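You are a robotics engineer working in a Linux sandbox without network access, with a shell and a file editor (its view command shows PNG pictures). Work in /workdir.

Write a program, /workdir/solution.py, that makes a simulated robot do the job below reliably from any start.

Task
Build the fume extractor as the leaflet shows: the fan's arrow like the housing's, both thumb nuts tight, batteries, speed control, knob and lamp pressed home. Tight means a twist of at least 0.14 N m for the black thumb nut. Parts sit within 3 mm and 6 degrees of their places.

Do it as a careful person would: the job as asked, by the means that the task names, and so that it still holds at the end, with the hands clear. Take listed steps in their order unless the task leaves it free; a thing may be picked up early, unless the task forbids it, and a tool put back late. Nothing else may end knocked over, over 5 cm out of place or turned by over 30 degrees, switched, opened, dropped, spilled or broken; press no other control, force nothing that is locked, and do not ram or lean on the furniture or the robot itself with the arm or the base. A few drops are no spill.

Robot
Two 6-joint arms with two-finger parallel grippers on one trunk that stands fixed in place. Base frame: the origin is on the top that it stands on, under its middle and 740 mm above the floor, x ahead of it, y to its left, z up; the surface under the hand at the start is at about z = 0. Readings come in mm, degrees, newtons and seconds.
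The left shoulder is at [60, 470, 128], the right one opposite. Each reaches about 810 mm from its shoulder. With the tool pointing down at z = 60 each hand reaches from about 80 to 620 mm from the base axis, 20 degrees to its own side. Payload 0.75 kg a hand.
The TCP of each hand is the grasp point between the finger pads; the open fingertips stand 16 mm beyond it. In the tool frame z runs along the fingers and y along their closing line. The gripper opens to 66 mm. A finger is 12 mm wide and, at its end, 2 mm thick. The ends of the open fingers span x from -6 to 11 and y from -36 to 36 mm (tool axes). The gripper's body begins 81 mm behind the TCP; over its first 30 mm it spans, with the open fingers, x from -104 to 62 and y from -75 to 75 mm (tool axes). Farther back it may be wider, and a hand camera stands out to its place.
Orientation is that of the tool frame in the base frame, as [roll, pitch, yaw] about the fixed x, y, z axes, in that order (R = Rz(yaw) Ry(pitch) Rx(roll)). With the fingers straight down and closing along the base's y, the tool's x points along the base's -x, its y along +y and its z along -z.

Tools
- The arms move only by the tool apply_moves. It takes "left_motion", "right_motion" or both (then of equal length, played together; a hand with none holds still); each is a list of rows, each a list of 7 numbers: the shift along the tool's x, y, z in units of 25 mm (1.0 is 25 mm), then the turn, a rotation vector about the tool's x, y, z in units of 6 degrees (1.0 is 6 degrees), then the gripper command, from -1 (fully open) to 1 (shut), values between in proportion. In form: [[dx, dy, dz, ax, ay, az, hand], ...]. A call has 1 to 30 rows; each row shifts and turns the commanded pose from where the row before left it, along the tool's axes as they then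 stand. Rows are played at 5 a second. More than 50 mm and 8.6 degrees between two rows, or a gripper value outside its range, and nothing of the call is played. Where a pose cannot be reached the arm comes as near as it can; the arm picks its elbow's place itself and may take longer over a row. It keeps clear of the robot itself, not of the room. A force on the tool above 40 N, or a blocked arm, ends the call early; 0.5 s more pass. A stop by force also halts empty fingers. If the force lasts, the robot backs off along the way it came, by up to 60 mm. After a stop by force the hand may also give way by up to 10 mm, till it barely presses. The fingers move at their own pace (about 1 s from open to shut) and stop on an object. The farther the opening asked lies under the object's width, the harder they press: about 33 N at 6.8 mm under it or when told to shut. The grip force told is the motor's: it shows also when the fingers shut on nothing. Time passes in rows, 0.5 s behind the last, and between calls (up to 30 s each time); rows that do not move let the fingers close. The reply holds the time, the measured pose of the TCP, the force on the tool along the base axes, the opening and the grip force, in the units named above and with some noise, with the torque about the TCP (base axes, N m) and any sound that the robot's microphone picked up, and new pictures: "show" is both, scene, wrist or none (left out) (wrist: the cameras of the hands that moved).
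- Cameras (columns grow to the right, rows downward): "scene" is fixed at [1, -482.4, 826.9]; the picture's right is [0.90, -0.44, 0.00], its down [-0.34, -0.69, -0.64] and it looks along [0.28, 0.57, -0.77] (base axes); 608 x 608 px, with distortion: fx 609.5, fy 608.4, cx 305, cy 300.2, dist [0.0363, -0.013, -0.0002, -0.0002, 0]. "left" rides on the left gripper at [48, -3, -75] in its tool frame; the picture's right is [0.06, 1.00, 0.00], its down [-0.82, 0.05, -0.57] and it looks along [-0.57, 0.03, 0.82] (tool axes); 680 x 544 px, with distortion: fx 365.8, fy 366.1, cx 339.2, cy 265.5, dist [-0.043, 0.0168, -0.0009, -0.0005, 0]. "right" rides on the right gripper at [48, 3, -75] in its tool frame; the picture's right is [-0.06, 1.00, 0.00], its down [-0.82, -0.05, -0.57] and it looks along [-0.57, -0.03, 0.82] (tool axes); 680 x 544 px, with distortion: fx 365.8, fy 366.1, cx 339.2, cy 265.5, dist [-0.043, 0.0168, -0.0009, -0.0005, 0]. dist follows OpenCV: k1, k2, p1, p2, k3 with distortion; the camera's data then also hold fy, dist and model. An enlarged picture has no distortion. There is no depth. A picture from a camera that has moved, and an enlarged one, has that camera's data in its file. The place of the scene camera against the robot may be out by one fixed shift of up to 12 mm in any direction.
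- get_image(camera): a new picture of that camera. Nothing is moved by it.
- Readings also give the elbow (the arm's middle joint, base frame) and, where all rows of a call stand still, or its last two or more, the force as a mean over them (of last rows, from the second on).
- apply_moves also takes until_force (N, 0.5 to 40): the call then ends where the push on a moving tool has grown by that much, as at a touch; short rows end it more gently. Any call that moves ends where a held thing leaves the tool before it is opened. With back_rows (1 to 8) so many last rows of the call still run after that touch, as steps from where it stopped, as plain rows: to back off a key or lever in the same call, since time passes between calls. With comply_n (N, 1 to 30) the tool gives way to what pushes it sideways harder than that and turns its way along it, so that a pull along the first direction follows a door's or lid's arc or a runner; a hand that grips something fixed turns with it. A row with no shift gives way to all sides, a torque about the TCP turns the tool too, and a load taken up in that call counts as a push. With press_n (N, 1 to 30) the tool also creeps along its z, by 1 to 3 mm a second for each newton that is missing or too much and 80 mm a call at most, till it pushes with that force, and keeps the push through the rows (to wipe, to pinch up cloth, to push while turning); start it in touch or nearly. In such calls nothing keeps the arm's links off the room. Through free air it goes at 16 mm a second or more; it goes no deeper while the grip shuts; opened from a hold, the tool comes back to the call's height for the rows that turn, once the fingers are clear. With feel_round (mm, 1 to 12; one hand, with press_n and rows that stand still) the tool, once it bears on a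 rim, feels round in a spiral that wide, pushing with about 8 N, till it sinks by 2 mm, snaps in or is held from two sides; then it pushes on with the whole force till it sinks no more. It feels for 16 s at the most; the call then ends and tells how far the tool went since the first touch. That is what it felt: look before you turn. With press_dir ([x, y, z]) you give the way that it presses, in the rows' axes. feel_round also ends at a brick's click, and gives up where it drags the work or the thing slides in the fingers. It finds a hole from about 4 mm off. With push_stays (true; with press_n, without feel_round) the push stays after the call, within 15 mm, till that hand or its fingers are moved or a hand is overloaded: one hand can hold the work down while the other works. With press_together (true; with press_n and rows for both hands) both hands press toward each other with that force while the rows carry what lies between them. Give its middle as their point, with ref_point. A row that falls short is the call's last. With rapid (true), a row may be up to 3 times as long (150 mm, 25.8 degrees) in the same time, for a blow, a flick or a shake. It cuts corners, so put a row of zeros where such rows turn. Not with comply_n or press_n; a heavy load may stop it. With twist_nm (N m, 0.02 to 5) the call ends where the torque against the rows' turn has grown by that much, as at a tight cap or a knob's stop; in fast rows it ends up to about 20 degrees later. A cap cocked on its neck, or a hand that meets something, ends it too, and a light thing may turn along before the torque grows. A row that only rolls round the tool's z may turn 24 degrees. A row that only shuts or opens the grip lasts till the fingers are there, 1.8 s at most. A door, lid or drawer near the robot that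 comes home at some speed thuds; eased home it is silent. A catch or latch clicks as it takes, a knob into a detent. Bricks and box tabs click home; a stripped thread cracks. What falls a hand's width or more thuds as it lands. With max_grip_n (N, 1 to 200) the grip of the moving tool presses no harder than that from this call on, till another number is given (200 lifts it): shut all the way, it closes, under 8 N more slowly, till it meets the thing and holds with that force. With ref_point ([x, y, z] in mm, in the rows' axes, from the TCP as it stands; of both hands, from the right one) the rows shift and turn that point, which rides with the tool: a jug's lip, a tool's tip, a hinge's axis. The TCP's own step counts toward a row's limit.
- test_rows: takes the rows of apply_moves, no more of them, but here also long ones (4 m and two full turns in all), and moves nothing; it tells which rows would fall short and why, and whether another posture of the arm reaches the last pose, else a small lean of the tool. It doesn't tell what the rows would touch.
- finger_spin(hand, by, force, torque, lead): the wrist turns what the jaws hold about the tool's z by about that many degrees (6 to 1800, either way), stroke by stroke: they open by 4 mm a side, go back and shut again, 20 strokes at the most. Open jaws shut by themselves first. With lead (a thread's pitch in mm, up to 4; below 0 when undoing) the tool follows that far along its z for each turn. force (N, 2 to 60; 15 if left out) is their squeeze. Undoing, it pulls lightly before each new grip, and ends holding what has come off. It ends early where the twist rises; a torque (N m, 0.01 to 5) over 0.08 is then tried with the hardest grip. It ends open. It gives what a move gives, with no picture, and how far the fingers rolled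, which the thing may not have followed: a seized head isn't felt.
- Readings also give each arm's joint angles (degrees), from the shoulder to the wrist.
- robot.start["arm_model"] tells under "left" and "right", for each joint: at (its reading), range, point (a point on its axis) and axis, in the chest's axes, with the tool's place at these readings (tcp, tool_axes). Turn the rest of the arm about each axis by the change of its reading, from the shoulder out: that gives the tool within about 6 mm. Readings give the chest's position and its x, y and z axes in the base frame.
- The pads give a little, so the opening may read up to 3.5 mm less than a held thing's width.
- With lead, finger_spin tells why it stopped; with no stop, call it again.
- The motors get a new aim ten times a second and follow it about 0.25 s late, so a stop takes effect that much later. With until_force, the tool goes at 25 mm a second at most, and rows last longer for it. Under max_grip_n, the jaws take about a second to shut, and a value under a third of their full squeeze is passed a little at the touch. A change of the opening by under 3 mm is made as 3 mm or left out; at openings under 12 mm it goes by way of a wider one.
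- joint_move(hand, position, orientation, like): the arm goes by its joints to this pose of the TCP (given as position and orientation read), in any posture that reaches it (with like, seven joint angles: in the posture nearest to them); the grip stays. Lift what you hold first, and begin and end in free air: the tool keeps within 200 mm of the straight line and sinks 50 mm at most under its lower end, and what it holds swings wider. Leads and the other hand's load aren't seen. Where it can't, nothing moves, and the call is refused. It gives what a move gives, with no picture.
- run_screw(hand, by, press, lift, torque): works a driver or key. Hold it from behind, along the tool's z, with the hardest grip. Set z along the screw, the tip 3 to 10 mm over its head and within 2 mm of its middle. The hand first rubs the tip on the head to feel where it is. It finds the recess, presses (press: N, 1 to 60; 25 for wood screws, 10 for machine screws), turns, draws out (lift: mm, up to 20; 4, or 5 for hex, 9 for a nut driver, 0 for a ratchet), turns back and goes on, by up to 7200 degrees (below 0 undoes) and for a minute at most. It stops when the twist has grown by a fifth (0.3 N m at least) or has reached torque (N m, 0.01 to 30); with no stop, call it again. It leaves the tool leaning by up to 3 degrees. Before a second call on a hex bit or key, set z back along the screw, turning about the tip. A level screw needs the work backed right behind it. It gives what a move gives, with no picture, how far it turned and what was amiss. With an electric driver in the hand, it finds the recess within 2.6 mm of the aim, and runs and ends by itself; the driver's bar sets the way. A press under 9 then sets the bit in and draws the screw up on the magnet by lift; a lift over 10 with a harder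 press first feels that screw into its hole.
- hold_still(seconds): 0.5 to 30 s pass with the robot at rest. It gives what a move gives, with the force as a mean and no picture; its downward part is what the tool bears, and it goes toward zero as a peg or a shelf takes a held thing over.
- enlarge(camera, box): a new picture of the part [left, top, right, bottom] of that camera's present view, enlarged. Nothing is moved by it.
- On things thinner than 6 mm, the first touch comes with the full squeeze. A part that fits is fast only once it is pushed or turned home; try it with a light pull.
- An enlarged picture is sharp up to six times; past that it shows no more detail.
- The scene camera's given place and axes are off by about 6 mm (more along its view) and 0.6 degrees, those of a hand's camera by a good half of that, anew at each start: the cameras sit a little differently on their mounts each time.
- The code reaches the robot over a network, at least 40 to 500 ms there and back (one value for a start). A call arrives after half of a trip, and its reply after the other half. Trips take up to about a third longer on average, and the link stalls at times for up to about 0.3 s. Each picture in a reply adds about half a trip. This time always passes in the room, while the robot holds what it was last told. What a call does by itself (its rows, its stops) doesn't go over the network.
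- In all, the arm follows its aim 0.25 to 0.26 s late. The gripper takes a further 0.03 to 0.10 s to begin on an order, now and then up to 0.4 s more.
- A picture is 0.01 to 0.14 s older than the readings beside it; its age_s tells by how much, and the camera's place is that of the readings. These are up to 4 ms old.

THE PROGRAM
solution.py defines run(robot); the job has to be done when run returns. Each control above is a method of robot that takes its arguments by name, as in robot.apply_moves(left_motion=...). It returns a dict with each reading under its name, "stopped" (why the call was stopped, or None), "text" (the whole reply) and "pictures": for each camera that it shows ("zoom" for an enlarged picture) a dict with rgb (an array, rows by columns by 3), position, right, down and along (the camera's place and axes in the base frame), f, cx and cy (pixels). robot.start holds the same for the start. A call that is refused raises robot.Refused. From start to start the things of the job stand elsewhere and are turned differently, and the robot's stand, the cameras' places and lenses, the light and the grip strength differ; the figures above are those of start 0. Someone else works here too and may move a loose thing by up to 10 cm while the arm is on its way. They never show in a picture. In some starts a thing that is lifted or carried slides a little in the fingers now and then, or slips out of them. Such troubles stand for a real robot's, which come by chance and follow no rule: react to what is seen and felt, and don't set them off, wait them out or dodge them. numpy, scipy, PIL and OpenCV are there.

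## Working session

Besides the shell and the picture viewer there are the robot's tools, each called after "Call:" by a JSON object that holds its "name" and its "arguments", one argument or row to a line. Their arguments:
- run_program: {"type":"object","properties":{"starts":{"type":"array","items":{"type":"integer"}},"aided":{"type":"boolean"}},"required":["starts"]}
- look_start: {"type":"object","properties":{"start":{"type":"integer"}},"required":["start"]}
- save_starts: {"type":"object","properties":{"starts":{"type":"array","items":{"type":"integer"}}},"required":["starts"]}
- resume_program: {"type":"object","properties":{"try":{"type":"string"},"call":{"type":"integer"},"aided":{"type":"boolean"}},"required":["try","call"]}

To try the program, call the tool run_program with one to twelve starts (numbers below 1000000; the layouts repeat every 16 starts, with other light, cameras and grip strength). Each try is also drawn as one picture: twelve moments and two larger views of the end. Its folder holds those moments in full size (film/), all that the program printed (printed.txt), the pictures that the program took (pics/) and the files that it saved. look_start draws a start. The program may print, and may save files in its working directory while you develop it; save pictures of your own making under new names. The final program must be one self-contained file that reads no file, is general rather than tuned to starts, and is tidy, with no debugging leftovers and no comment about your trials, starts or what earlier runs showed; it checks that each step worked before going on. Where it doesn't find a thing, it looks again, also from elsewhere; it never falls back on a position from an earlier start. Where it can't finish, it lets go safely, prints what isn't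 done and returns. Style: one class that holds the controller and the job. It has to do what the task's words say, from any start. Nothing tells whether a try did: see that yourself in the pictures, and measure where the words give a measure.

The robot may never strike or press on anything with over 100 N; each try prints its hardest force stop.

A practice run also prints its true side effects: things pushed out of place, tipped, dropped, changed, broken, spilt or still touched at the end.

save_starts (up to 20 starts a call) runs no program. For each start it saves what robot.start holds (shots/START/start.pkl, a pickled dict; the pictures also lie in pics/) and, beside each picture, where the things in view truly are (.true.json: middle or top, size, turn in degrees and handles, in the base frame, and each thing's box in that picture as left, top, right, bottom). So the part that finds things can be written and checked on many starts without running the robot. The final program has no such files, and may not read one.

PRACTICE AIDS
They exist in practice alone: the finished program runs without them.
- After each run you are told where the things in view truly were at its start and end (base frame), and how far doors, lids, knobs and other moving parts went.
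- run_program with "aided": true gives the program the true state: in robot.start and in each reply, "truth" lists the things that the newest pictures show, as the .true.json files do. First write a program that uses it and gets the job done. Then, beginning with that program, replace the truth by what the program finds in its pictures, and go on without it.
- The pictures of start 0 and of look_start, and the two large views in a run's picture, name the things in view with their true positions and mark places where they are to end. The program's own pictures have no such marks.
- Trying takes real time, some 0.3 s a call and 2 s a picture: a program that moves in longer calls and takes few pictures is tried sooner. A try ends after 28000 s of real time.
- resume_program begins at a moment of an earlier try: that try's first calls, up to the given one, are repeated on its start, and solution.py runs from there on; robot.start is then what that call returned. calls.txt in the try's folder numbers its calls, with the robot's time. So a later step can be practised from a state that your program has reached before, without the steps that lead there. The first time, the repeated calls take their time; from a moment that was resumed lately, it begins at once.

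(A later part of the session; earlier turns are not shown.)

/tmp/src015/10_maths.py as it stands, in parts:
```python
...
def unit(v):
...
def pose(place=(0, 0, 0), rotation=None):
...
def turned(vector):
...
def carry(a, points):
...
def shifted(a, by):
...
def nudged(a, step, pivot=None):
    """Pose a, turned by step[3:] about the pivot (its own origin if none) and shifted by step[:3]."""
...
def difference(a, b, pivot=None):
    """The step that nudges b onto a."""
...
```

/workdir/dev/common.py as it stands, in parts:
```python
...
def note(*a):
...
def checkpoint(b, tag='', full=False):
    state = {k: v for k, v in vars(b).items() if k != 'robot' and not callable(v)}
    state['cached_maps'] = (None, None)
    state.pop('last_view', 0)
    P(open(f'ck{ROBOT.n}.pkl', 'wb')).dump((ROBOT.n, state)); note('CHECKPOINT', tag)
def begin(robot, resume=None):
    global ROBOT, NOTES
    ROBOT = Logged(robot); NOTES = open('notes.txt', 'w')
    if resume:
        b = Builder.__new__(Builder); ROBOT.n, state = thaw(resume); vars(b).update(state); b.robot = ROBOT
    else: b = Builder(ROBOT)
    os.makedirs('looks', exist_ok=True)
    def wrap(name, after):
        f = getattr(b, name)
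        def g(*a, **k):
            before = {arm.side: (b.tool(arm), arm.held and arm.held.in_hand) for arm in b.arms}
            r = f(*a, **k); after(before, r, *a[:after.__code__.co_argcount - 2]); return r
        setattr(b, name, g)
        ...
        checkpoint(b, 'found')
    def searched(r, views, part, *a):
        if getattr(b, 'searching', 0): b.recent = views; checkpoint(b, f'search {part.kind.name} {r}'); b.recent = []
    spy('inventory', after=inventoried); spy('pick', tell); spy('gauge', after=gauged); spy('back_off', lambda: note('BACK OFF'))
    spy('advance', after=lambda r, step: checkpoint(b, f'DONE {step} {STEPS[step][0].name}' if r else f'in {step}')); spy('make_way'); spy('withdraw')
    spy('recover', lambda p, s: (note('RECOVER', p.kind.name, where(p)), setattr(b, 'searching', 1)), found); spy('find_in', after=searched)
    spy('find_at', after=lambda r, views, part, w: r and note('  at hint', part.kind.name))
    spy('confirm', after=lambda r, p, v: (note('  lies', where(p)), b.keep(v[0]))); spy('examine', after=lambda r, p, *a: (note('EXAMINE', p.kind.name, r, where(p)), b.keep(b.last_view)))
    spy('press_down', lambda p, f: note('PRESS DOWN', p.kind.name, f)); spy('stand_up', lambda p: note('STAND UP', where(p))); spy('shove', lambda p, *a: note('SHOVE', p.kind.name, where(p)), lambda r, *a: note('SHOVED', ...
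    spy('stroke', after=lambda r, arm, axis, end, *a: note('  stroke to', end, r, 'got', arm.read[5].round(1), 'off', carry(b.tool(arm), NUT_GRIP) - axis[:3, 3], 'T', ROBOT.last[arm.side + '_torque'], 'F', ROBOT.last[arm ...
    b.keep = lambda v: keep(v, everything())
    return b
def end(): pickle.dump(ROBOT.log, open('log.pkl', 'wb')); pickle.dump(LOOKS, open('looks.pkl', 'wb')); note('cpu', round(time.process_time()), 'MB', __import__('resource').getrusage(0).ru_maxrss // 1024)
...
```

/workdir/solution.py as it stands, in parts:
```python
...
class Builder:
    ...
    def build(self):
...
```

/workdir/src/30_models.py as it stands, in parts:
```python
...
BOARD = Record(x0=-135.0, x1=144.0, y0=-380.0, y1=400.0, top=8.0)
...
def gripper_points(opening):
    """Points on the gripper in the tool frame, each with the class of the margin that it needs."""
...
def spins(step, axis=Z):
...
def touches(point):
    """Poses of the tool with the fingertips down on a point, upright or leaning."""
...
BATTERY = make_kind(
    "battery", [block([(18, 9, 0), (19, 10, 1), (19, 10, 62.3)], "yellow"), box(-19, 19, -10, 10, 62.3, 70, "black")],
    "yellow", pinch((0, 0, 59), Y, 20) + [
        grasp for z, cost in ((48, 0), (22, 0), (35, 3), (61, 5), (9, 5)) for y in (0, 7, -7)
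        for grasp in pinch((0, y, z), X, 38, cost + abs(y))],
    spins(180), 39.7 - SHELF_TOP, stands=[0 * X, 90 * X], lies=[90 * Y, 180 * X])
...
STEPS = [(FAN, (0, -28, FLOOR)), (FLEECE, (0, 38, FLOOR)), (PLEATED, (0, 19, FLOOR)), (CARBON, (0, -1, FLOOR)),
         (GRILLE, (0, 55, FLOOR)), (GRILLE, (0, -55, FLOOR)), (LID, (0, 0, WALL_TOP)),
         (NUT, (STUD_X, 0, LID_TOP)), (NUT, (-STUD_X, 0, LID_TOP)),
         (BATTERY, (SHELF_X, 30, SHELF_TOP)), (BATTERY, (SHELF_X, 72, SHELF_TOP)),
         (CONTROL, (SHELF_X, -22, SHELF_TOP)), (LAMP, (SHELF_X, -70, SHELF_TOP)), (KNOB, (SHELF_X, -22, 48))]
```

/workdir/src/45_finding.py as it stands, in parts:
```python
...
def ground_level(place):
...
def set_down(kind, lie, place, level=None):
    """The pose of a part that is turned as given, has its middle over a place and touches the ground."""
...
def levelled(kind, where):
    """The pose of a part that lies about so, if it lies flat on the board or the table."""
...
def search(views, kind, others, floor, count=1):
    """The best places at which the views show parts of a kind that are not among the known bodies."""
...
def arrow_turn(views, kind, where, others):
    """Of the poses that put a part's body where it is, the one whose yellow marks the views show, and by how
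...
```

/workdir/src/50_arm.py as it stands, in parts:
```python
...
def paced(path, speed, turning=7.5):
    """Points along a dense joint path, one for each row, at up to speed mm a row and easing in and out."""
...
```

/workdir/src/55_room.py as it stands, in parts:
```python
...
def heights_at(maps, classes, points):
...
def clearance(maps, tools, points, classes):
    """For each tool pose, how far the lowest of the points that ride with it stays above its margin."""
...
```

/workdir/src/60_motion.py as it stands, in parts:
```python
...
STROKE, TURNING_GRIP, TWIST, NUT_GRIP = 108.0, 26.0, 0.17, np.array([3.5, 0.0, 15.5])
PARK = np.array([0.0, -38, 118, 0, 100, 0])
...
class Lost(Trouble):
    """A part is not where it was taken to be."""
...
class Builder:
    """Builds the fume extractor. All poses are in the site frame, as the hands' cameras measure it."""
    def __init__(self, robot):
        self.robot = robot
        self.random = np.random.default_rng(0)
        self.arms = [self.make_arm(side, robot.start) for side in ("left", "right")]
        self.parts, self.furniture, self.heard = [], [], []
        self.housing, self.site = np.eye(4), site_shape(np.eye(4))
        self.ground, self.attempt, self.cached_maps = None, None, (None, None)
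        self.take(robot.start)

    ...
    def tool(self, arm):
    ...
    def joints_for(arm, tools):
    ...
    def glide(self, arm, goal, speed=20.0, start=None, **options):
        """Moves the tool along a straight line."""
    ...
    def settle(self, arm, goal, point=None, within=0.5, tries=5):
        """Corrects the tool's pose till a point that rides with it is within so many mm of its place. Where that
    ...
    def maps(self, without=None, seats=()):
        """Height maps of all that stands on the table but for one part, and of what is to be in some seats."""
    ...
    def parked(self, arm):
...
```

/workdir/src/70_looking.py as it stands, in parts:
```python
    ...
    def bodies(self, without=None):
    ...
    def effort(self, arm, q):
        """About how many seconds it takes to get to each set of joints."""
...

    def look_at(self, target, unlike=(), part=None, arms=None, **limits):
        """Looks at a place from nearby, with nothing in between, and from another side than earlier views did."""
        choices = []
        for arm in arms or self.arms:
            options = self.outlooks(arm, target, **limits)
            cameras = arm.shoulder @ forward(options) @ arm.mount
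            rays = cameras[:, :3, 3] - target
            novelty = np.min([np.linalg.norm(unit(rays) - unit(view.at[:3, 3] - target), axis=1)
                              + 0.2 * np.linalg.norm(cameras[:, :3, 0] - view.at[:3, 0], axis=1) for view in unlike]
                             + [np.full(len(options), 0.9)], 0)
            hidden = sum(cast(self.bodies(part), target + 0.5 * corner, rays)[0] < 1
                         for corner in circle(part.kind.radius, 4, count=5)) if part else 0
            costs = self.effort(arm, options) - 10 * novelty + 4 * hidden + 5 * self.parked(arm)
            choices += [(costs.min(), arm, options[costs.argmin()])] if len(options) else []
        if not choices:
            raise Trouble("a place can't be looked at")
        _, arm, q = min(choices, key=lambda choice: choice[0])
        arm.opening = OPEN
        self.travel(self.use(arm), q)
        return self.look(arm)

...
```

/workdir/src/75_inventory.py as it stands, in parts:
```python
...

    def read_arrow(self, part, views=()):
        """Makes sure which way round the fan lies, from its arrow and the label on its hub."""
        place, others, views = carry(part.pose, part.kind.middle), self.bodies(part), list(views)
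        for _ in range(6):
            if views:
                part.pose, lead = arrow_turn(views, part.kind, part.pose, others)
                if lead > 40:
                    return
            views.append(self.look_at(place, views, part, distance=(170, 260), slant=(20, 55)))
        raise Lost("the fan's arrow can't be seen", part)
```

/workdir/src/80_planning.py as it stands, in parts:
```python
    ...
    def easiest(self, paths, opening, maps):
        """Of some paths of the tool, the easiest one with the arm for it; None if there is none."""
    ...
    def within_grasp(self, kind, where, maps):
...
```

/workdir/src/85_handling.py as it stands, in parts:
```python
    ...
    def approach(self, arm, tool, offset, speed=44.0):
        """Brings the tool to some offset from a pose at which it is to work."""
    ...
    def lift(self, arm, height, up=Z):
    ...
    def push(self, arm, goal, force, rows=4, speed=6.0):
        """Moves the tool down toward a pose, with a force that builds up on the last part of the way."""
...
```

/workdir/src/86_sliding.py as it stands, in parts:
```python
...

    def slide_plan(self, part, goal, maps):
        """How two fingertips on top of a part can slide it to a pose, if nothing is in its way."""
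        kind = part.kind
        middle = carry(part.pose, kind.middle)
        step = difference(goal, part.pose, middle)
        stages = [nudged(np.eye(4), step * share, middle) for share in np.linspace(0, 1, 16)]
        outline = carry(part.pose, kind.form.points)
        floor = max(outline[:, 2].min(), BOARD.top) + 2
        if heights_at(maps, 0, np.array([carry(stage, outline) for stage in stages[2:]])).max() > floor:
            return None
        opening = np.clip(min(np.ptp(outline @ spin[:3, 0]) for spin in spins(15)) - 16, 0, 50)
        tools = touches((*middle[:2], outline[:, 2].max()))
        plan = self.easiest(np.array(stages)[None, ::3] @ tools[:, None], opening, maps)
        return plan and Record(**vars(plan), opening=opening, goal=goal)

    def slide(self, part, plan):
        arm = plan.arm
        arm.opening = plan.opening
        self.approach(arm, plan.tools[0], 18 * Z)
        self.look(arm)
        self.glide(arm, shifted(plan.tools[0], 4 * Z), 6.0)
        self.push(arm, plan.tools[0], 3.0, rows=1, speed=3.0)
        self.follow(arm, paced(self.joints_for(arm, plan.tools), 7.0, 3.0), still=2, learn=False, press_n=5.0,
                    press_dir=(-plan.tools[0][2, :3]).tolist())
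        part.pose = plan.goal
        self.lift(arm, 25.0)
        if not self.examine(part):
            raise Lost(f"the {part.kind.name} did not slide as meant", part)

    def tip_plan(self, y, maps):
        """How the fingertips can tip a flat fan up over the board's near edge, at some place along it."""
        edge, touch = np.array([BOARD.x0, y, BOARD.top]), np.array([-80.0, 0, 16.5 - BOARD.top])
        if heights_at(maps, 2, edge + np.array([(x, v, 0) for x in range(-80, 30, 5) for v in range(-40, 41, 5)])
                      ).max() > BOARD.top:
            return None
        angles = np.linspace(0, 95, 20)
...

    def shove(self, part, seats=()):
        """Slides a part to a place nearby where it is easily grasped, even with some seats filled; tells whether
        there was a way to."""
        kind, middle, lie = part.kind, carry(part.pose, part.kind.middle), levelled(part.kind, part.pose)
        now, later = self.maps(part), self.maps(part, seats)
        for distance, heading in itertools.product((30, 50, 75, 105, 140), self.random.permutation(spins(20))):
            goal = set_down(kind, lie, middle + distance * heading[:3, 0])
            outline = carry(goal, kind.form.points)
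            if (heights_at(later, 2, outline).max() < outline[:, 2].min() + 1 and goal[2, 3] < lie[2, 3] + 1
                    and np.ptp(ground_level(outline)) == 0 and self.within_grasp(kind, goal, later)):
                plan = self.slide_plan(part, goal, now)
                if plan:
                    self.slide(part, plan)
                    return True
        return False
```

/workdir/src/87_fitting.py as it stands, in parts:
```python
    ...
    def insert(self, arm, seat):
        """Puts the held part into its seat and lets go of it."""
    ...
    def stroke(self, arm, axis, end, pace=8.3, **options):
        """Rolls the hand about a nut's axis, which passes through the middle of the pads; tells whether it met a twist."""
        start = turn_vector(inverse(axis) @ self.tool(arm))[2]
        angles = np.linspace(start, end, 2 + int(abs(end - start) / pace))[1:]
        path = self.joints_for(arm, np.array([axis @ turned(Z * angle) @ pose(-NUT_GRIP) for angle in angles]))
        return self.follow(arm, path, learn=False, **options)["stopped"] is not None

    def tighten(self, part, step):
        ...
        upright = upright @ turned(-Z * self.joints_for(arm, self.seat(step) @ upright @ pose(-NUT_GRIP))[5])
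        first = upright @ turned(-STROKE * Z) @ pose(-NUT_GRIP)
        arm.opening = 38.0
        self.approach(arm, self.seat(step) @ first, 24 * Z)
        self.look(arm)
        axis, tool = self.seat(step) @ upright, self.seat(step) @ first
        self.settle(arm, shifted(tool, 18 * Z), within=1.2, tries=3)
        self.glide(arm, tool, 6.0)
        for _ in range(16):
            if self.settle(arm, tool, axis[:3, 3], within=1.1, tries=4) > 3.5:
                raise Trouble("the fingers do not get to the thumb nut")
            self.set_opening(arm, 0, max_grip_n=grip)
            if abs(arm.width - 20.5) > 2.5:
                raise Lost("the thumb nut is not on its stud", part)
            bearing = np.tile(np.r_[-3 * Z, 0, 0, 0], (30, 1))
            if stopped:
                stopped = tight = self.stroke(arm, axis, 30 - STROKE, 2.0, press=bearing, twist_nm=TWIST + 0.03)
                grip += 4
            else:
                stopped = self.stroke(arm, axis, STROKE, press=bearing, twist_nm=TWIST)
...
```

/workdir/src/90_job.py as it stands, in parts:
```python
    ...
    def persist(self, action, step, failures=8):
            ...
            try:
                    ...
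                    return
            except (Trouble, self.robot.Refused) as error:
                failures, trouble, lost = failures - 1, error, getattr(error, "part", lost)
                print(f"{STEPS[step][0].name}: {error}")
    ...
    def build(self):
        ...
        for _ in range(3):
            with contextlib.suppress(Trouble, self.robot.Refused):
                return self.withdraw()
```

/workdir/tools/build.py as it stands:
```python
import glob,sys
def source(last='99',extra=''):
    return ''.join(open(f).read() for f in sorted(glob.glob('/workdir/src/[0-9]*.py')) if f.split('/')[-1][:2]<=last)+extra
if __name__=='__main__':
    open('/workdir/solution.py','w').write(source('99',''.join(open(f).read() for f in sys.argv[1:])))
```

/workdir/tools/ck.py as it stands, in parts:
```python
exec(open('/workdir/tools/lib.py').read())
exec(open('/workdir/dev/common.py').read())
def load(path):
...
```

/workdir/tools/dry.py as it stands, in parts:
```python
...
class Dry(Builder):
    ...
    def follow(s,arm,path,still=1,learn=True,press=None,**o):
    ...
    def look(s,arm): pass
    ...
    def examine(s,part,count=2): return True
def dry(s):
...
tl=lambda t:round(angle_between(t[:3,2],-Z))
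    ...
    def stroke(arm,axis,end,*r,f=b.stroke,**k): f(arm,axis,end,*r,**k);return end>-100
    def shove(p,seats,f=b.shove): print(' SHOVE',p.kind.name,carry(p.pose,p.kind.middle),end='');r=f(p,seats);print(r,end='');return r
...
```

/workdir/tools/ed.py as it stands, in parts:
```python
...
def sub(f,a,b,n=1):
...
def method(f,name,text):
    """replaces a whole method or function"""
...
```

```bash
cd /workdir && grep -c "SHOVE " runs/01[5-9]_*/notes.txt runs/020_*/notes.txt | grep -v ":0"; cat tools/rnd.py; cat tools/rsum.sh; ls runs/020_start39 | head; ls runs/020_start39/looks | head -50 | tr '\n' ' '
```

```text
runs/015_start14/notes.txt:6
runs/015_start3/notes.txt:3
runs/015_start4/notes.txt:13
runs/018_start23/notes.txt:8
runs/020_start39/notes.txt:5
# random layouts, dry: python3 tools/rnd.py from to
exec(open('/workdir/tools/dry.py').read().split("if __name__"+"=='__main__':")[0])
from truth import things
NAMES={'nut':NUT,'fan':FAN,'lid':LID,'lamp':LAMP,'battery':BATTERY,'control':CONTROL,'knob':KNOB}
KNOWN={}
for s in range(16):
    for t in things(s):
        k=NAMES.get(t['name'].split()[-1])
        if k is not None: KNOWN.setdefault(k.name,[]).append(np.subtract(t['centre'][:2],(333,-28 if s==15 else 22)))
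def layout(b,seed,sigma=30):
    r=np.random.default_rng(seed)
    if r.random()<.15:
        for a in b.arms: a.shoulder=shifted(a.shoulder,50*Y)
        b.furniture=[moved(p,pose(50*Y)) if i<3 or i>13 else p for i,p in enumerate(b.furniture)]
    for p in b.parts: p.pose=None
    for kind,(x,y,_) in zip((CARBON,PLEATED,FLEECE,GRILLE,GRILLE),HOLDERS[1:]):
        next(p for p in b.parts if p.kind is kind and p.pose is None).pose=pose((x,y,HOLDER_FLOOR))
    for p in sorted([p for p in b.parts if p.pose is None],key=lambda p:-p.kind.radius):
        k=p.kind;m=b.maps()
        if k is FAN and r.random()<.12: p.pose=pose((*HOLDERS[0][:2],HOLDER_FLOOR));continue
        if k is LID and r.random()<.55: p.pose=pose((70,235,8));continue
        rest={'fan':lambda:k.rests[0] if r.random()<.72 else k.rests[4+r.integers(2)],'lid':lambda:k.rests[0],'thumb nut':lambda:k.rests[0],'lamp':lambda:k.rests[0],
              'battery':lambda:k.rests[1],'speed control':lambda:k.rests[1] if r.random()<.85 else k.rests[2],'knob':lambda:k.rests[0] if r.random()<.8 else k.rests[1]}[k.name]()
        while 1:
            P=KNOWN[k.name];w=set_down(k,turned(Z*r.uniform(0,360))@rest,P[r.integers(len(P))]+r.normal(0,sigma,2))
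            o=carry(w,k.form.points)
            if heights_at(m,3 if k is not LID else 1,o).max()<=max(o[:,2].min()+.5,8*(k is not LID)) and np.ptp(ground_level(o))==0 and o[:,0].max()<185 and o[:,0].min()>-295 and abs(o[:,1]).max()<405: p.pose=w;break
class Checked(Dry):
    target=None
    def follow(s,arm,path,*a,**o):
        pts=gripper_points(round(arm.held.width if arm.held else arm.opening))[0];who=sys._getframe(1).f_code.co_name;who2=sys._getframe(2).f_code.co_name
        T=arm.shoulder@forward(path);m=s.maps(None if who=='travel' and who2!='approach' else s.target)
        c=clearance(m,T,pts,np.zeros(len(pts),int)).min()
        if -200<c<-1.5: 
            W=np.array([carry(t,pts) for t in T]);d=W[...,2]-heights_at(m,0,W);i,j=np.unravel_index(d.argmin(),d.shape)
            print(f' HIT{c:.0f}:{sys._getframe(3).f_code.co_name}.{who2}.{who} {i}/{len(T)} pt{pts[j].round()} at{W[i,j].round()}',end='')
        return Dry.follow(s,arm,path,*a,**o)
def trial(seed,full=False,sigma=30):
    b=dry(2);b.__class__=Checked;b.attempt=None;b.random=np.random.default_rng(seed)
    for a in b.arms: a.setbacks=[]
    layout(b,seed,sigma if seed<100 else 55);print('==',seed,end=' ');t0=time.time()
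    b.robot=Record(Refused=KeyError);b.survey=b.inventory=lambda *a:0;b.gauge=lambda *a:0;b.snapped=lambda:True;b.confirm=b.read_arrow=lambda *a:0
    b.poses=[p.pose for p in b.parts]
    def carry_out(m,f=b.carry_out):
        b.w=m.width;b.target=m.part;k=m.part.kind
        if not full and k in (CARBON,PLEATED,FLEECE,GRILLE) and m.seating: m.part.pose=m.goal;return
        t=tl(m.pick),tl(m.goal@inverse(m.part.pose)@m.pick)
        print(f' {k.name.split()[0][:3]}{"?"*int(m.doubtful)}'+(f'{m.arm.side[0]}{t[0]}>{t[1]}' if max(t)>46 or not m.seating else ''),end='|'*int(m.seating));f(m)
    def slide(p,plan,f=b.slide): b.target=p;print(' SLIDE',p.kind.name[:3],tl(plan.tools[0]),end='');f(p,plan)
    def tip(p,plan,f=b.tip_up): b.target=p;print(' TIP',end='');f(p,plan)
    def recover(p,seat): print(' [at',carry(p.pose,p.kind.middle)[:2].round(),']',end='')
    b.carry_out=carry_out;b.tighten=lambda *a:0;b.slide=slide;b.tip_up=tip;b.press=lambda *a:0;b.press_home=lambda *a:0;b.recover=recover
    b.build();print('   ',round(time.time()-t0),'s',flush=True)
    return b
if __name__=='__main__':
    for seed in range(int(sys.argv[1]),int(sys.argv[2])): trial(seed)
cat "$@" | tr -d '\n' | sed 's/The fume extractor is built\.//g; s/==/\n/g' | sed -E 's/ [a-z]{3}([lr][0-9]+>[0-9]+)?\|//g; s/ [a-z]{3}[lr][0-9]+>[0-9]+/ +/g; s/ +[0-9]+ s$//' | tr '\n' ';'
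calls.txt
ck135.pkl
ck171.pkl
ck195.pkl
ck216.pkl
ck239.pkl
ck268.pkl
ck294.pkl
ck314.pkl
ck38.pkl
100.jpg 104.jpg 106.jpg 117.jpg 123.jpg 135.jpg 139.jpg 141.jpg 147.jpg 149.jpg 157.jpg 169.jpg 173.jpg 175.jpg 180.jpg 182.jpg 195.jpg 197.jpg 199.jpg 205.jpg 207.jpg 216.jpg 218.jpg 220.jpg 228.jpg 230.jpg 239.jpg 241.jpg 243.jpg 251.jpg 253.jpg 268.jpg 270.jpg 272.jpg 278.jpg 280.jpg 294.jpg 297.jpg 299.jpg 305.jpg 307.jpg 314.jpg 317.jpg 319.jpg 325.jpg 327.jpg 335.jpg 337.jpg 346.jpg 350.jpg 
```

```bash
cd /workdir && grep -l "slipped\|left the tool" runs/*/notes.txt; grep -h "slipped\|left the tool" runs/*/notes.txt | cut -c1-220; echo; for d in runs/01[78]_* runs/020_*; do echo -n "$(basename $d): "; grep "  load" $d/notes.txt | python3 -c "
import sys,re
big=[]
for l in sys.stdin:
    m=re.search(r'\[(\d+) .*change \[([^\]]*)\]',l); v=[float(x) for x in m.group(2).split()]
    if max(map(abs,v[:3]))>3 or max(map(abs,v[3:]))>6: big.append((m.group(1),round(max(map(abs,v[:3])),1),round(max(map(abs,v[3:])),1)))
print(big)"; done; nproc; free -g | head -2
```

```text
runs/014_start3/notes.txt
runs/015_start14/notes.txt
runs/015_start3/notes.txt
runs/016_start0/notes.txt
runs/017_start2/notes.txt
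[139 424s]    STOP apply_moves stopped in row 7 (left hand): the held thing left the tool; the commanded pose is now the measured one
[139 424s]    TEXT stopped in row 7 (left hand): the held thing left the tool; the commanded pose is now the measured one
[455 1078s]    STOP apply_moves stopped in row 5 (left hand): the held thing left the tool; the commanded pose is now the measured one
[455 1078s]    TEXT stopped in row 5 (left hand): the held thing left the tool; the commanded pose is now the measured one
[491 1144s]    STOP apply_moves stopped in row 3 (left hand): the held thing left the tool; the commanded pose is now the measured one
[491 1144s]    TEXT stopped in row 3 (left hand): the held thing left the tool; the commanded pose is now the measured one
[510 1180s]    STOP apply_moves stopped in row 6 (left hand): the held thing left the tool; the commanded pose is now the measured one
[510 1180s]    TEXT stopped in row 6 (left hand): the held thing left the tool; the commanded pose is now the measured one
[376 739s]    STOP apply_moves stopped in row 5 (left hand): the held thing left the tool; the commanded pose is now the measured one
[376 739s]    TEXT stopped in row 5 (left hand): the held thing left the tool; the commanded pose is now the measured one
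[406 792s]    STOP apply_moves stopped in row 6 (left hand): the held thing left the tool; the commanded pose is now the measured one
[406 792s]    TEXT stopped in row 6 (left hand): the held thing left the tool; the commanded pose is now the measured one
[426 827s]    STOP apply_moves stopped in row 3 (left hand): the held thing left the tool; the commanded pose is now the measured one
[426 827s]    TEXT stopped in row 3 (left hand): the held thing left the tool; the commanded pose is now the measured one
[443 858s]    STOP apply_moves stopped in row 8 (left hand): the held thing left the tool; the commanded pose is now the measured one
[443 858s]    TEXT stopped in row 8 (left hand): the held thing left the tool; the commanded pose is now the measured one
[473 914s]    STOP apply_moves stopped in row 6 (left hand): the held thing left the tool; the commanded pose is now the measured one
[473 914s]    TEXT stopped in row 6 (left hand): the held thing left the tool; the commanded pose is now the measured one
[489 942s]    STOP apply_moves stopped in row 8 (left hand): the held thing left the tool; the commanded pose is now the measured one
[489 942s]    TEXT stopped in row 8 (left hand): the held thing left the tool; the commanded pose is now the measured one
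[623 1198s]    STOP apply_moves stopped in row 8 (left hand): the held thing left the tool; the commanded pose is now the measured one
[623 1198s]    TEXT stopped in row 8 (left hand): the held thing left the tool; the commanded pose is now the measured one
[288 824s]    STOP apply_moves stopped in row 12 (right hand): the held thing left the tool; the commanded pose is now the measured one
[288 824s]    TEXT stopped in row 12 (right hand): the held thing left the tool; the commanded pose is now the measured one
[288 824s] TROUBLE in advance Lost('the thumb nut slipped out of the fingers') ['bring', 'travel', 'follow', 'send']
[496 1111s]    STOP apply_moves stopped in row 25 (left hand): the held thing left the tool; the commanded pose is now the measured one
[496 1111s]    TEXT stopped in row 25 (left hand): the held thing left the tool; the commanded pose is now the measured one

017_start1: [('166', 6.9, 0.0)]
017_start10: []
017_start2: [('59', 3.3, 1.0)]
017_start4: [('645', 6.1, 17.6)]
017_start6: [('50', 4.5, 0.8)]
017_start9: [('184', 6.5, 2.5)]
018_start16: [('101', 6.2, 0.4), ('181', 6.6, 0.4), ('849', 5.5, 2.7)]
018_start19: []
018_start21: [('184', 4.4, 0.8), ('212', 4.3, 0.1), ('512', 4.8, 0.3), ('604', 5.2, 5.1)]
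018_start23: []
018_start24: []
018_start27: [('176', 4.8, 2.3), ('448', 3.3, 0.7)]
020_start28: [('309', 7.0, 0.1)]
020_start29: []
020_start30: []
020_start31: []
020_start39: []
020_start40: []
2
               total        used        free      shared  buff/cache   available
Mem:               3           0           3           0           0           3
```

```bash
cd /workdir && cat tools/ed.py && python3 - <<'E'
import sys; sys.path.insert(0,'/workdir/tools')
from ed import sub, method
f='src/86_sliding.py'
method(f,'slide_plan','''    def slide_plan(self, part, goal, maps, from_behind=False):
        """How the fingertips can slide a part to a pose, if nothing is in its way: pressing on its top, or pushing
        it from behind."""
        middle, outline = carry(part.pose, part.kind.middle), carry(part.pose, part.kind.form.points)
        step, bottom = difference(goal, part.pose, middle), outline[:, 2].min()
        stages = np.array([nudged(np.eye(4), step * share, middle) for share in np.linspace(0, 1, 16)])
        swept = np.array([carry(stage, outline) for stage in stages[2:]])
        if heights_at(maps, 0, swept).max() > max(bottom, BOARD.top) + 2:
            return None
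        if from_behind:
            back, opening = -unit(step[:3]), 0.0
            tools = touches(np.r_[middle[:2], bottom + 5] + back * (((outline - middle) @ back).max() + 12))
            tools = tools[clearance(self.maps(), tools, *gripper_points(opening)) > 0]
        else:
            opening = np.clip(min(np.ptp(outline @ spin[:3, 0]) for spin in spins(15)) - 16, 0, 50)
            tools = touches((*middle[:2], outline[:, 2].max()))
        plan = len(tools) and self.easiest(stages[None, ::3] @ tools[:, None], opening, maps)
        return plan and Record(**vars(plan), opening=opening, goal=goal, from_behind=from_behind)
''')
method(f,'slide','''    def slide(self, part, plan):
        arm, first = plan.arm, plan.tools[0]
        path = paced(self.joints_for(arm, plan.tools), 7.0, 3.0)
        arm.opening = plan.opening
        self.approach(arm, first, Z * (18 + plan.from_behind * part.kind.size))
        self.look(arm)
        if plan.from_behind:
            self.settle(arm, shifted(first, Z * part.kind.size), within=1.2, tries=3)
            self.glide(arm, first, 6.0)
            self.follow(arm, path, still=2, learn=False)
            self.glide(arm, shifted(self.tool(arm), 4 * unit(first[:3, 3] - plan.tools[-1][:3, 3])), learn=False)
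        else:
            self.glide(arm, shifted(first, 4 * Z), 6.0)
            self.push(arm, first, 3.0, rows=1, speed=3.0)
            self.follow(arm, path, still=2, learn=False, press_n=5.0, press_dir=(-first[2, :3]).tolist())
        part.pose = plan.goal
        self.lift(arm, 25.0 + plan.from_behind * part.kind.size)
        if not self.examine(part):
            raise Lost(f"the {part.kind.name} did not slide as meant", part)
''')
method(f,'shove','''    def shove(self, part, seats=()):
        """Slides a part to a place nearby where it is easily grasped, even with some seats filled; tells whether
        there was a way to. It is pushed squarely from behind if it can be."""
        kind, middle, lie = part.kind, carry(part.pose, part.kind.middle), levelled(part.kind, part.pose)
        now, later = self.maps(part), self.maps(part, seats)
        square = unit(lie[:3, np.abs(lie[2, :3]).argmin()] * [1, 1, 0])
        for from_behind, turns in ((True, spins(90)), (True, spins(30)), (False, spins(20))):
            for distance, spin in itertools.product((35, 55, 80, 110, 145), self.random.permutation(turns)):
                goal = set_down(kind, lie, middle + distance * spin[:3, :3] @ square)
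                outline = carry(goal, kind.form.points)
                if (heights_at(later, 2, outline).max() < outline[:, 2].min() + 1 and goal[2, 3] < lie[2, 3] + 1
                        and np.ptp(ground_level(outline)) == 0 and self.within_grasp(kind, goal, later)):
                    plan = self.slide_plan(part, goal, now, from_behind)
                    if plan:
                        self.slide(part, plan)
                        return True
        return False
''')
f='src/75_inventory.py'
method(f,'read_arrow','''    def read_arrow(self, part, views=()):
        """Makes sure which way round the fan stands, from its arrow and the label on its hub."""
        place, others, views = carry(part.pose, part.kind.middle), self.bodies(part), list(views)
        face, edge = part.pose[:3, 1], np.cross(part.pose[:3, 1], Z)
        for side in (0 * Z, edge, -edge, face, -face, edge, -edge, Z):
            if views:
                part.pose, lead = arrow_turn(views, part.kind, part.pose, others)
                if lead > 40:
                    return
            views.append(self.look_at(place, views, part, side=side, distance=(170, 260), slant=(20, 55)))
        raise Lost("the fan's arrow can't be seen", part)
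''')
f='src/70_looking.py'
sub(f,'def look_at(self, target, unlike=(), part=None, arms=None, **limits):','def look_at(self, target, unlike=(), part=None, arms=None, side=0 * Z, **limits):')
sub(f,'''"""Looks at a place from nearby, with nothing in between, and from another side than earlier views did."""''','''"""Looks at a place from nearby, with nothing in between: unlike earlier views, and from a side if given."""''')
sub(f,'costs = self.effort(arm, options) - 10 * novelty + 4 * hidden + 5 * self.parked(arm)','costs = self.effort(arm, options) - 10 * novelty - 30 * unit(rays) @ side + 4 * hidden + 5 * self.parked(arm)')
f='src/87_fitting.py'
sub(f,'return self.follow(arm, path, learn=False, **options)["stopped"] is not None','return "torque" in (self.follow(arm, path, learn=False, **options)["stopped"] or "")')
sub(f,'self.stroke(arm, axis, 30 - STROKE, 2.0,','self.stroke(arm, axis, 42 - STROKE, 2.0,')
sub(f,'for _ in range(16):','for _ in range(20):')
E
grep -h "STOP" runs/020_*/notes.txt | sed 's/.*STOP//; s/row [0-9]*//; s/left\|right//' | sort | uniq -c; sed -n 1,60p tools/dry.py
```

```text
import re
def sub(f,a,b,n=1):
    f='/workdir/'+f;s=open(f).read(); assert a in s,(f,a); open(f,'w').write(s.replace(a,b,n))
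def method(f,name,text):
    """replaces a whole method or function"""
    f='/workdir/'+f;s=open(f).read()
    m=re.search(r'^( *)(@staticmethod\n *)?def '+name+r'\(',s,re.M);assert m,(f,name)
    ind=m.group(1);rest=s[m.end():]
    e=re.search(r'\n\n+(?= {0,%d}\S)'%len(ind),rest)
    end=m.end()+(e.start() if e else len(rest.rstrip()))
    tail=s[end:]
    open(f,'w').write(s[:m.start()]+text.strip('\n')+tail if text.strip() else s[:m.start()]+tail.lstrip('\n'))
      1  apply_moves stopped in  ( hand): the force on the tool passed its limit at 40 N (the readings are from after the stop); the commanded pose is now the measured one
     37  apply_moves stopped in  ( hand): the torque grew by the amount asked; the commanded pose is now the measured one
exec(open('/workdir/tools/plantest.py').read().split("if __name__"+"=='__main__':")[0])
class Dry(Builder):
    def regain_aim(s,arm): pass
    def joints(s,arm): return arm.q
    def follow(s,arm,path,still=1,learn=True,press=None,**o):
        jump=np.abs(np.diff(np.vstack([arm.q,path]),axis=0)).max()
        if jump>20: print(' JUMP',round(jump),end='')
        if leeway(path).min()<-4.5: print(' LEE',leeway(path).min().round(),sys._getframe(1).f_code.co_name,end='')
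        arm.q=path[-1];arm.width=arm.held.width if arm.held else arm.opening;s.rows+=len(path)+still+2.5;return dict(stopped=None)
    def set_opening(s,arm,o,**k): arm.opening=o;arm.width=o if o else s.w
    def look(s,arm): pass
    def sight_part(s,arm,part,r): return part.pose
    def sight_load(s,arm): return 1
    def examine(s,part,count=2): return True
def dry(s):
    b=builder(s);b.__class__=Dry;b.rows=0;b.heard=[]
    b.furniture+=[box(-560, 400, y + 118 * np.sign(y), 720 * np.sign(y), 0, 900, "white") for y in (arm.shoulder[1, 3] for arm in b.arms)]
    for arm in b.arms: arm.aim=None;arm.q=PARK.copy();arm.held=None;arm.width=arm.opening=66.
    return b
tl=lambda t:round(angle_between(t[:3,2],-Z))
if __name__=='__main__':
  for s in map(int,sys.argv[1:]):
    b=dry(s);print('==',s,end=' ');t0=time.time()
    b.robot=Record(Refused=KeyError);b.survey=b.inventory=lambda *a:0;b.gauge=lambda *a:0;b.snapped=lambda:True;b.confirm=b.read_arrow=lambda *a:0
    def pick(m,f=b.pick):
        b.w=m.width;print(f' {m.part.kind.name.split()[0][:4]}:{m.arm.side[0]}{m.width:.0f} {tl(m.pick)}>{tl(m.goal@inverse(m.part.pose)@m.pick)}',end='|'*int(m.seating));f(m)
    def tighten(p,seat,f=b.tighten):
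        b.w=21;f(p,seat)
    def stroke(arm,axis,end,*r,f=b.stroke,**k): f(arm,axis,end,*r,**k);return end>-100
    def shove(p,seats,f=b.shove): print(' SHOVE',p.kind.name,carry(p.pose,p.kind.middle),end='');r=f(p,seats);print(r,end='');return r
    def home(p,seat,h):
        if p.kind in PUSH_FITS: b.press_down(p,30)
    b.pick=pick;b.tighten=tighten;b.stroke=stroke;b.shove=shove;b.press=lambda *a:0;b.press_home=home
    b.build()
    print(round(time.time()-t0),'s',round(b.rows/5),'sim')
```

```bash
cd /workdir && python3 - <<'E'
import sys; sys.path.insert(0,'/workdir/tools')
from ed import sub, method
method('src/75_inventory.py','read_arrow','''    def read_arrow(self, part, views=()):
        """Makes sure which way round the fan stands, from its arrow and the label on its hub."""
        place, others, views = carry(part.pose, part.kind.middle), self.bodies(part), list(views)
        face, edge = part.pose[:3, 1], np.cross(part.pose[:3, 1], Z)
        sides = [0 * Z, edge, -edge, face, -face, edge, -edge]
        while True:
            part.pose, lead = arrow_turn(views, part.kind, part.pose, others)
            if lead > 40:
                return
            if not sides:
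                raise Lost("the fan's arrow can't be seen", part)
            views.append(self.look_at(place, views, part, side=sides.pop(0), distance=(170, 260), slant=(20, 55)))
''')
f='src/90_job.py'
sub(f,'except (Trouble, self.robot.Refused) as error:\n                failures','except self.faults as error:\n                failures')
sub(f,'except (Trouble, self.robot.Refused) as error:\n            print','except self.faults as error:\n            print')
sub(f,'contextlib.suppress(Trouble, self.robot.Refused)','contextlib.suppress(*self.faults)')
sub('src/60_motion.py','''        self.robot = robot
''','''        self.robot, self.faults = robot, (Trouble, robot.Refused, ValueError)
''')
sub('dev/common.py',"if k != 'robot' and not callable(v)}","if k not in ('robot', 'faults') and not callable(v)}")
sub('dev/common.py',"vars(b).update(state); b.robot = ROBOT","vars(b).update(state); b.robot = ROBOT; b.faults = (Trouble, robot.Refused, ValueError)")
sub('dev/common.py',"note('SLIDE', plan.arm.side,","note('SLIDE', plan.from_behind, plan.arm.side,")
sub('tools/dry.py',"b.rows=0;","b.rows=0;b.faults=(Trouble,);")
E
cat tools/ck.py; cat > /tmp/t1.py <<'E'
exec(open('/workdir/tools/rnd.py').read().split("if __name__"+"=='__main__':\n    for seed")[0])
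exec(open('/workdir/tools/ck.py').read().split('\n',1)[1]) if 0 else 0
b=dry(2);b.__class__=Checked;b.attempt=None
for a in b.arms: a.setbacks=[]
for seed in range(4):
    b.random=np.random.default_rng(seed)
    for a in b.arms: a.q=PARK.copy()
    for p in b.parts: p.pose=None
    p=b.parts[9];yaw=np.degrees(np.arctan2(.95,.3))
    lie=turned(Z*yaw)@turned(90*Z)@BATTERY.rests[1]
    p.pose=set_down(BATTERY,lie,np.array([86.4,-43.4]));print(p.pose[:3,2],end=' ')
    def slide(p,plan,f=Builder.slide): b.target=p;print(' SLIDE',plan.from_behind,plan.arm.side,tl(plan.tools[0]),round(plan.cost),carry(plan.goal,p.kind.middle),plan.tools[0][:3,1],end='');f(b,p,plan)
    b.slide=slide;t0=time.time()
    print(b.shove(p,STEPS[:9]),time.time()-t0)
E
python3 /tmp/t1.py
```

```text
exec(open('/workdir/tools/lib.py').read())
exec(open('/workdir/dev/common.py').read())
def load(path):
    b=Builder.__new__(Builder); n,state=thaw(path); vars(b).update(state); return b
[0.3  0.95 0.  ]  SLIDE True right 9 7 [ 96.94 -10.02  18.  ] [0.71 0.71 0.  ]True 0.8603143692016602
[0.3  0.95 0.  ]  SLIDE True right 9 7 [ 96.94 -10.02  18.  ] [0.71 0.71 0.  ]True 0.8398463726043701
[0.3  0.95 0.  ]  SLIDE True right 9 7 [ 96.94 -10.02  18.  ] [0.71 0.71 0.  ]True 0.49283885955810547
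[0.3  0.95 0.  ]  SLIDE True right 9 7 [ 96.94 -10.02  18.  ] [0.71 0.71 0.  ]True 0.5062723159790039
```

```bash
cd /workdir && head -1 runs/020_start39/notes.txt; for s in 28 29 30 31 39 40; do tail -2 runs/020_start$s/notes.txt | tr '\n' ' '; echo; done; cp -r src keep/src021; (timeout 560 python3 tools/rnd.py 200 212 > /tmp/r1.txt 2>&1 &  timeout 560 python3 tools/rnd.py 212 224 > /tmp/r2.txt 2>&1; wait); sh tools/rsum.sh /tmp/r1.txt /tmp/r2.txt
```

```text
[0 0s] start /workdir/runs/020_start39
[954 2078s] END [954 2078s] cpu 208 MB 548 
[686 1652s] END [686 1652s] cpu 154 MB 494 
[794 2041s] END [794 2041s] cpu 163 MB 534 
[770 1729s] END [770 1729s] cpu 188 MB 523 
[823 1916s] END [823 1916s] cpu 188 MB 486 
[747 1662s] END [747 1662s] cpu 160 MB 537 
; 200  SLIDE fan 18 TIP + + + + +; 201  + + + + + + HIT-4:pick.approach.travel 3/4 pt[ 10. -34.  16.] at[ 52. -61. 110.]; 202  + + + +; 203  + + +; 204  TIP + + +; 205  + + + +; 206  + + +; 207  + + +; 208  SLIDE fan 0 TIP + + + +; 209  SLIDE fan 0 TIP + +; 210  SLIDE fan 0 TIP + +; 211  + + +; 212  SLIDE fan 0 TIP + + +; 213  + + + +; 214  + + +; 215  SLIDE fan 0 TIP + + +; 216  SLIDE kno 9 + + + +; 217  SLIDE fan 9 TIP + + + +; 218  + + + +; 219  SLIDE fan 0 TIP + + + + +; 220  SLIDE fan 0 TIP + + + +; 221  +; 222  SLIDE fan 0 TIP + + + + + +; 223  + + +
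```

```bash
cd /workdir
cat > dev/drops.py <<'E'

DROPS = {7: ['fan', 'battery'], 1: ['fleece filter', 'thumb nut'], 2: ['lid', 'lamp'], 3: ['grille', 'speed control'],
         5: ['pleated filter', 'knob'], 6: ['carbon filter', 'battery', 'thumb nut']}
def run(robot):
    global LIMIT
    LIMIT = 3600
    b = begin(robot); note('start', os.getcwd())
    start = int(os.getcwd().split('start')[-1]); todo = list(DROPS[start % 16]); rnd = np.random.default_rng(start)
    follow = b.follow
    def dropping(arm, path, *a, **k):
        if arm.held and arm.held.part.kind.name in todo and sys._getframe(1).f_code.co_name == 'travel' and len(path) > 3:
            todo.remove(arm.held.part.kind.name); cut = 1 + int(rnd.uniform(0.05, 0.7) * len(path))
            follow(arm, path[:cut], *a, **k)
            note('INJECT DROP', arm.held.part.kind.name, 'at', carry(b.tool(arm) @ arm.held.in_hand, arm.held.part.kind.middle))
            ROBOT.apply_moves(**{arm.side + '_motion': [[0] * 6 + [1 - 2 * min(arm.held.width + 14, 66) / 66]] * 2})
            ROBOT.apply_moves(**{arm.side + '_motion': [[0] * 6 + [1]]})
            path = path[min(cut, len(path) - 1):][:1]
        return follow(arm, path, *a, **k)
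    b.follow = dropping
    try: b.build()
    except SystemExit: note('FAILED time'); print('FAILED time')
    except Exception: note('CRASH', traceback.format_exc()); raise
    finally: note('END'); end()
E
python3 tools/build.py dev/common.py dev/drops.py && python3 -c "
import ast;ast.parse(open('/workdir/solution.py').read());print('ok')"; grep -n "from_behind" src/86_sliding.py | head -3; df -h /workdir | tail -1
```

```text
ok
3:    def slide_plan(self, part, goal, maps, from_behind=False):
12:        if from_behind:
20:        return plan and Record(**vars(plan), opening=opening, goal=goal, from_behind=from_behind)
/dev/vda        252G  6.9G   75G   9% /
```

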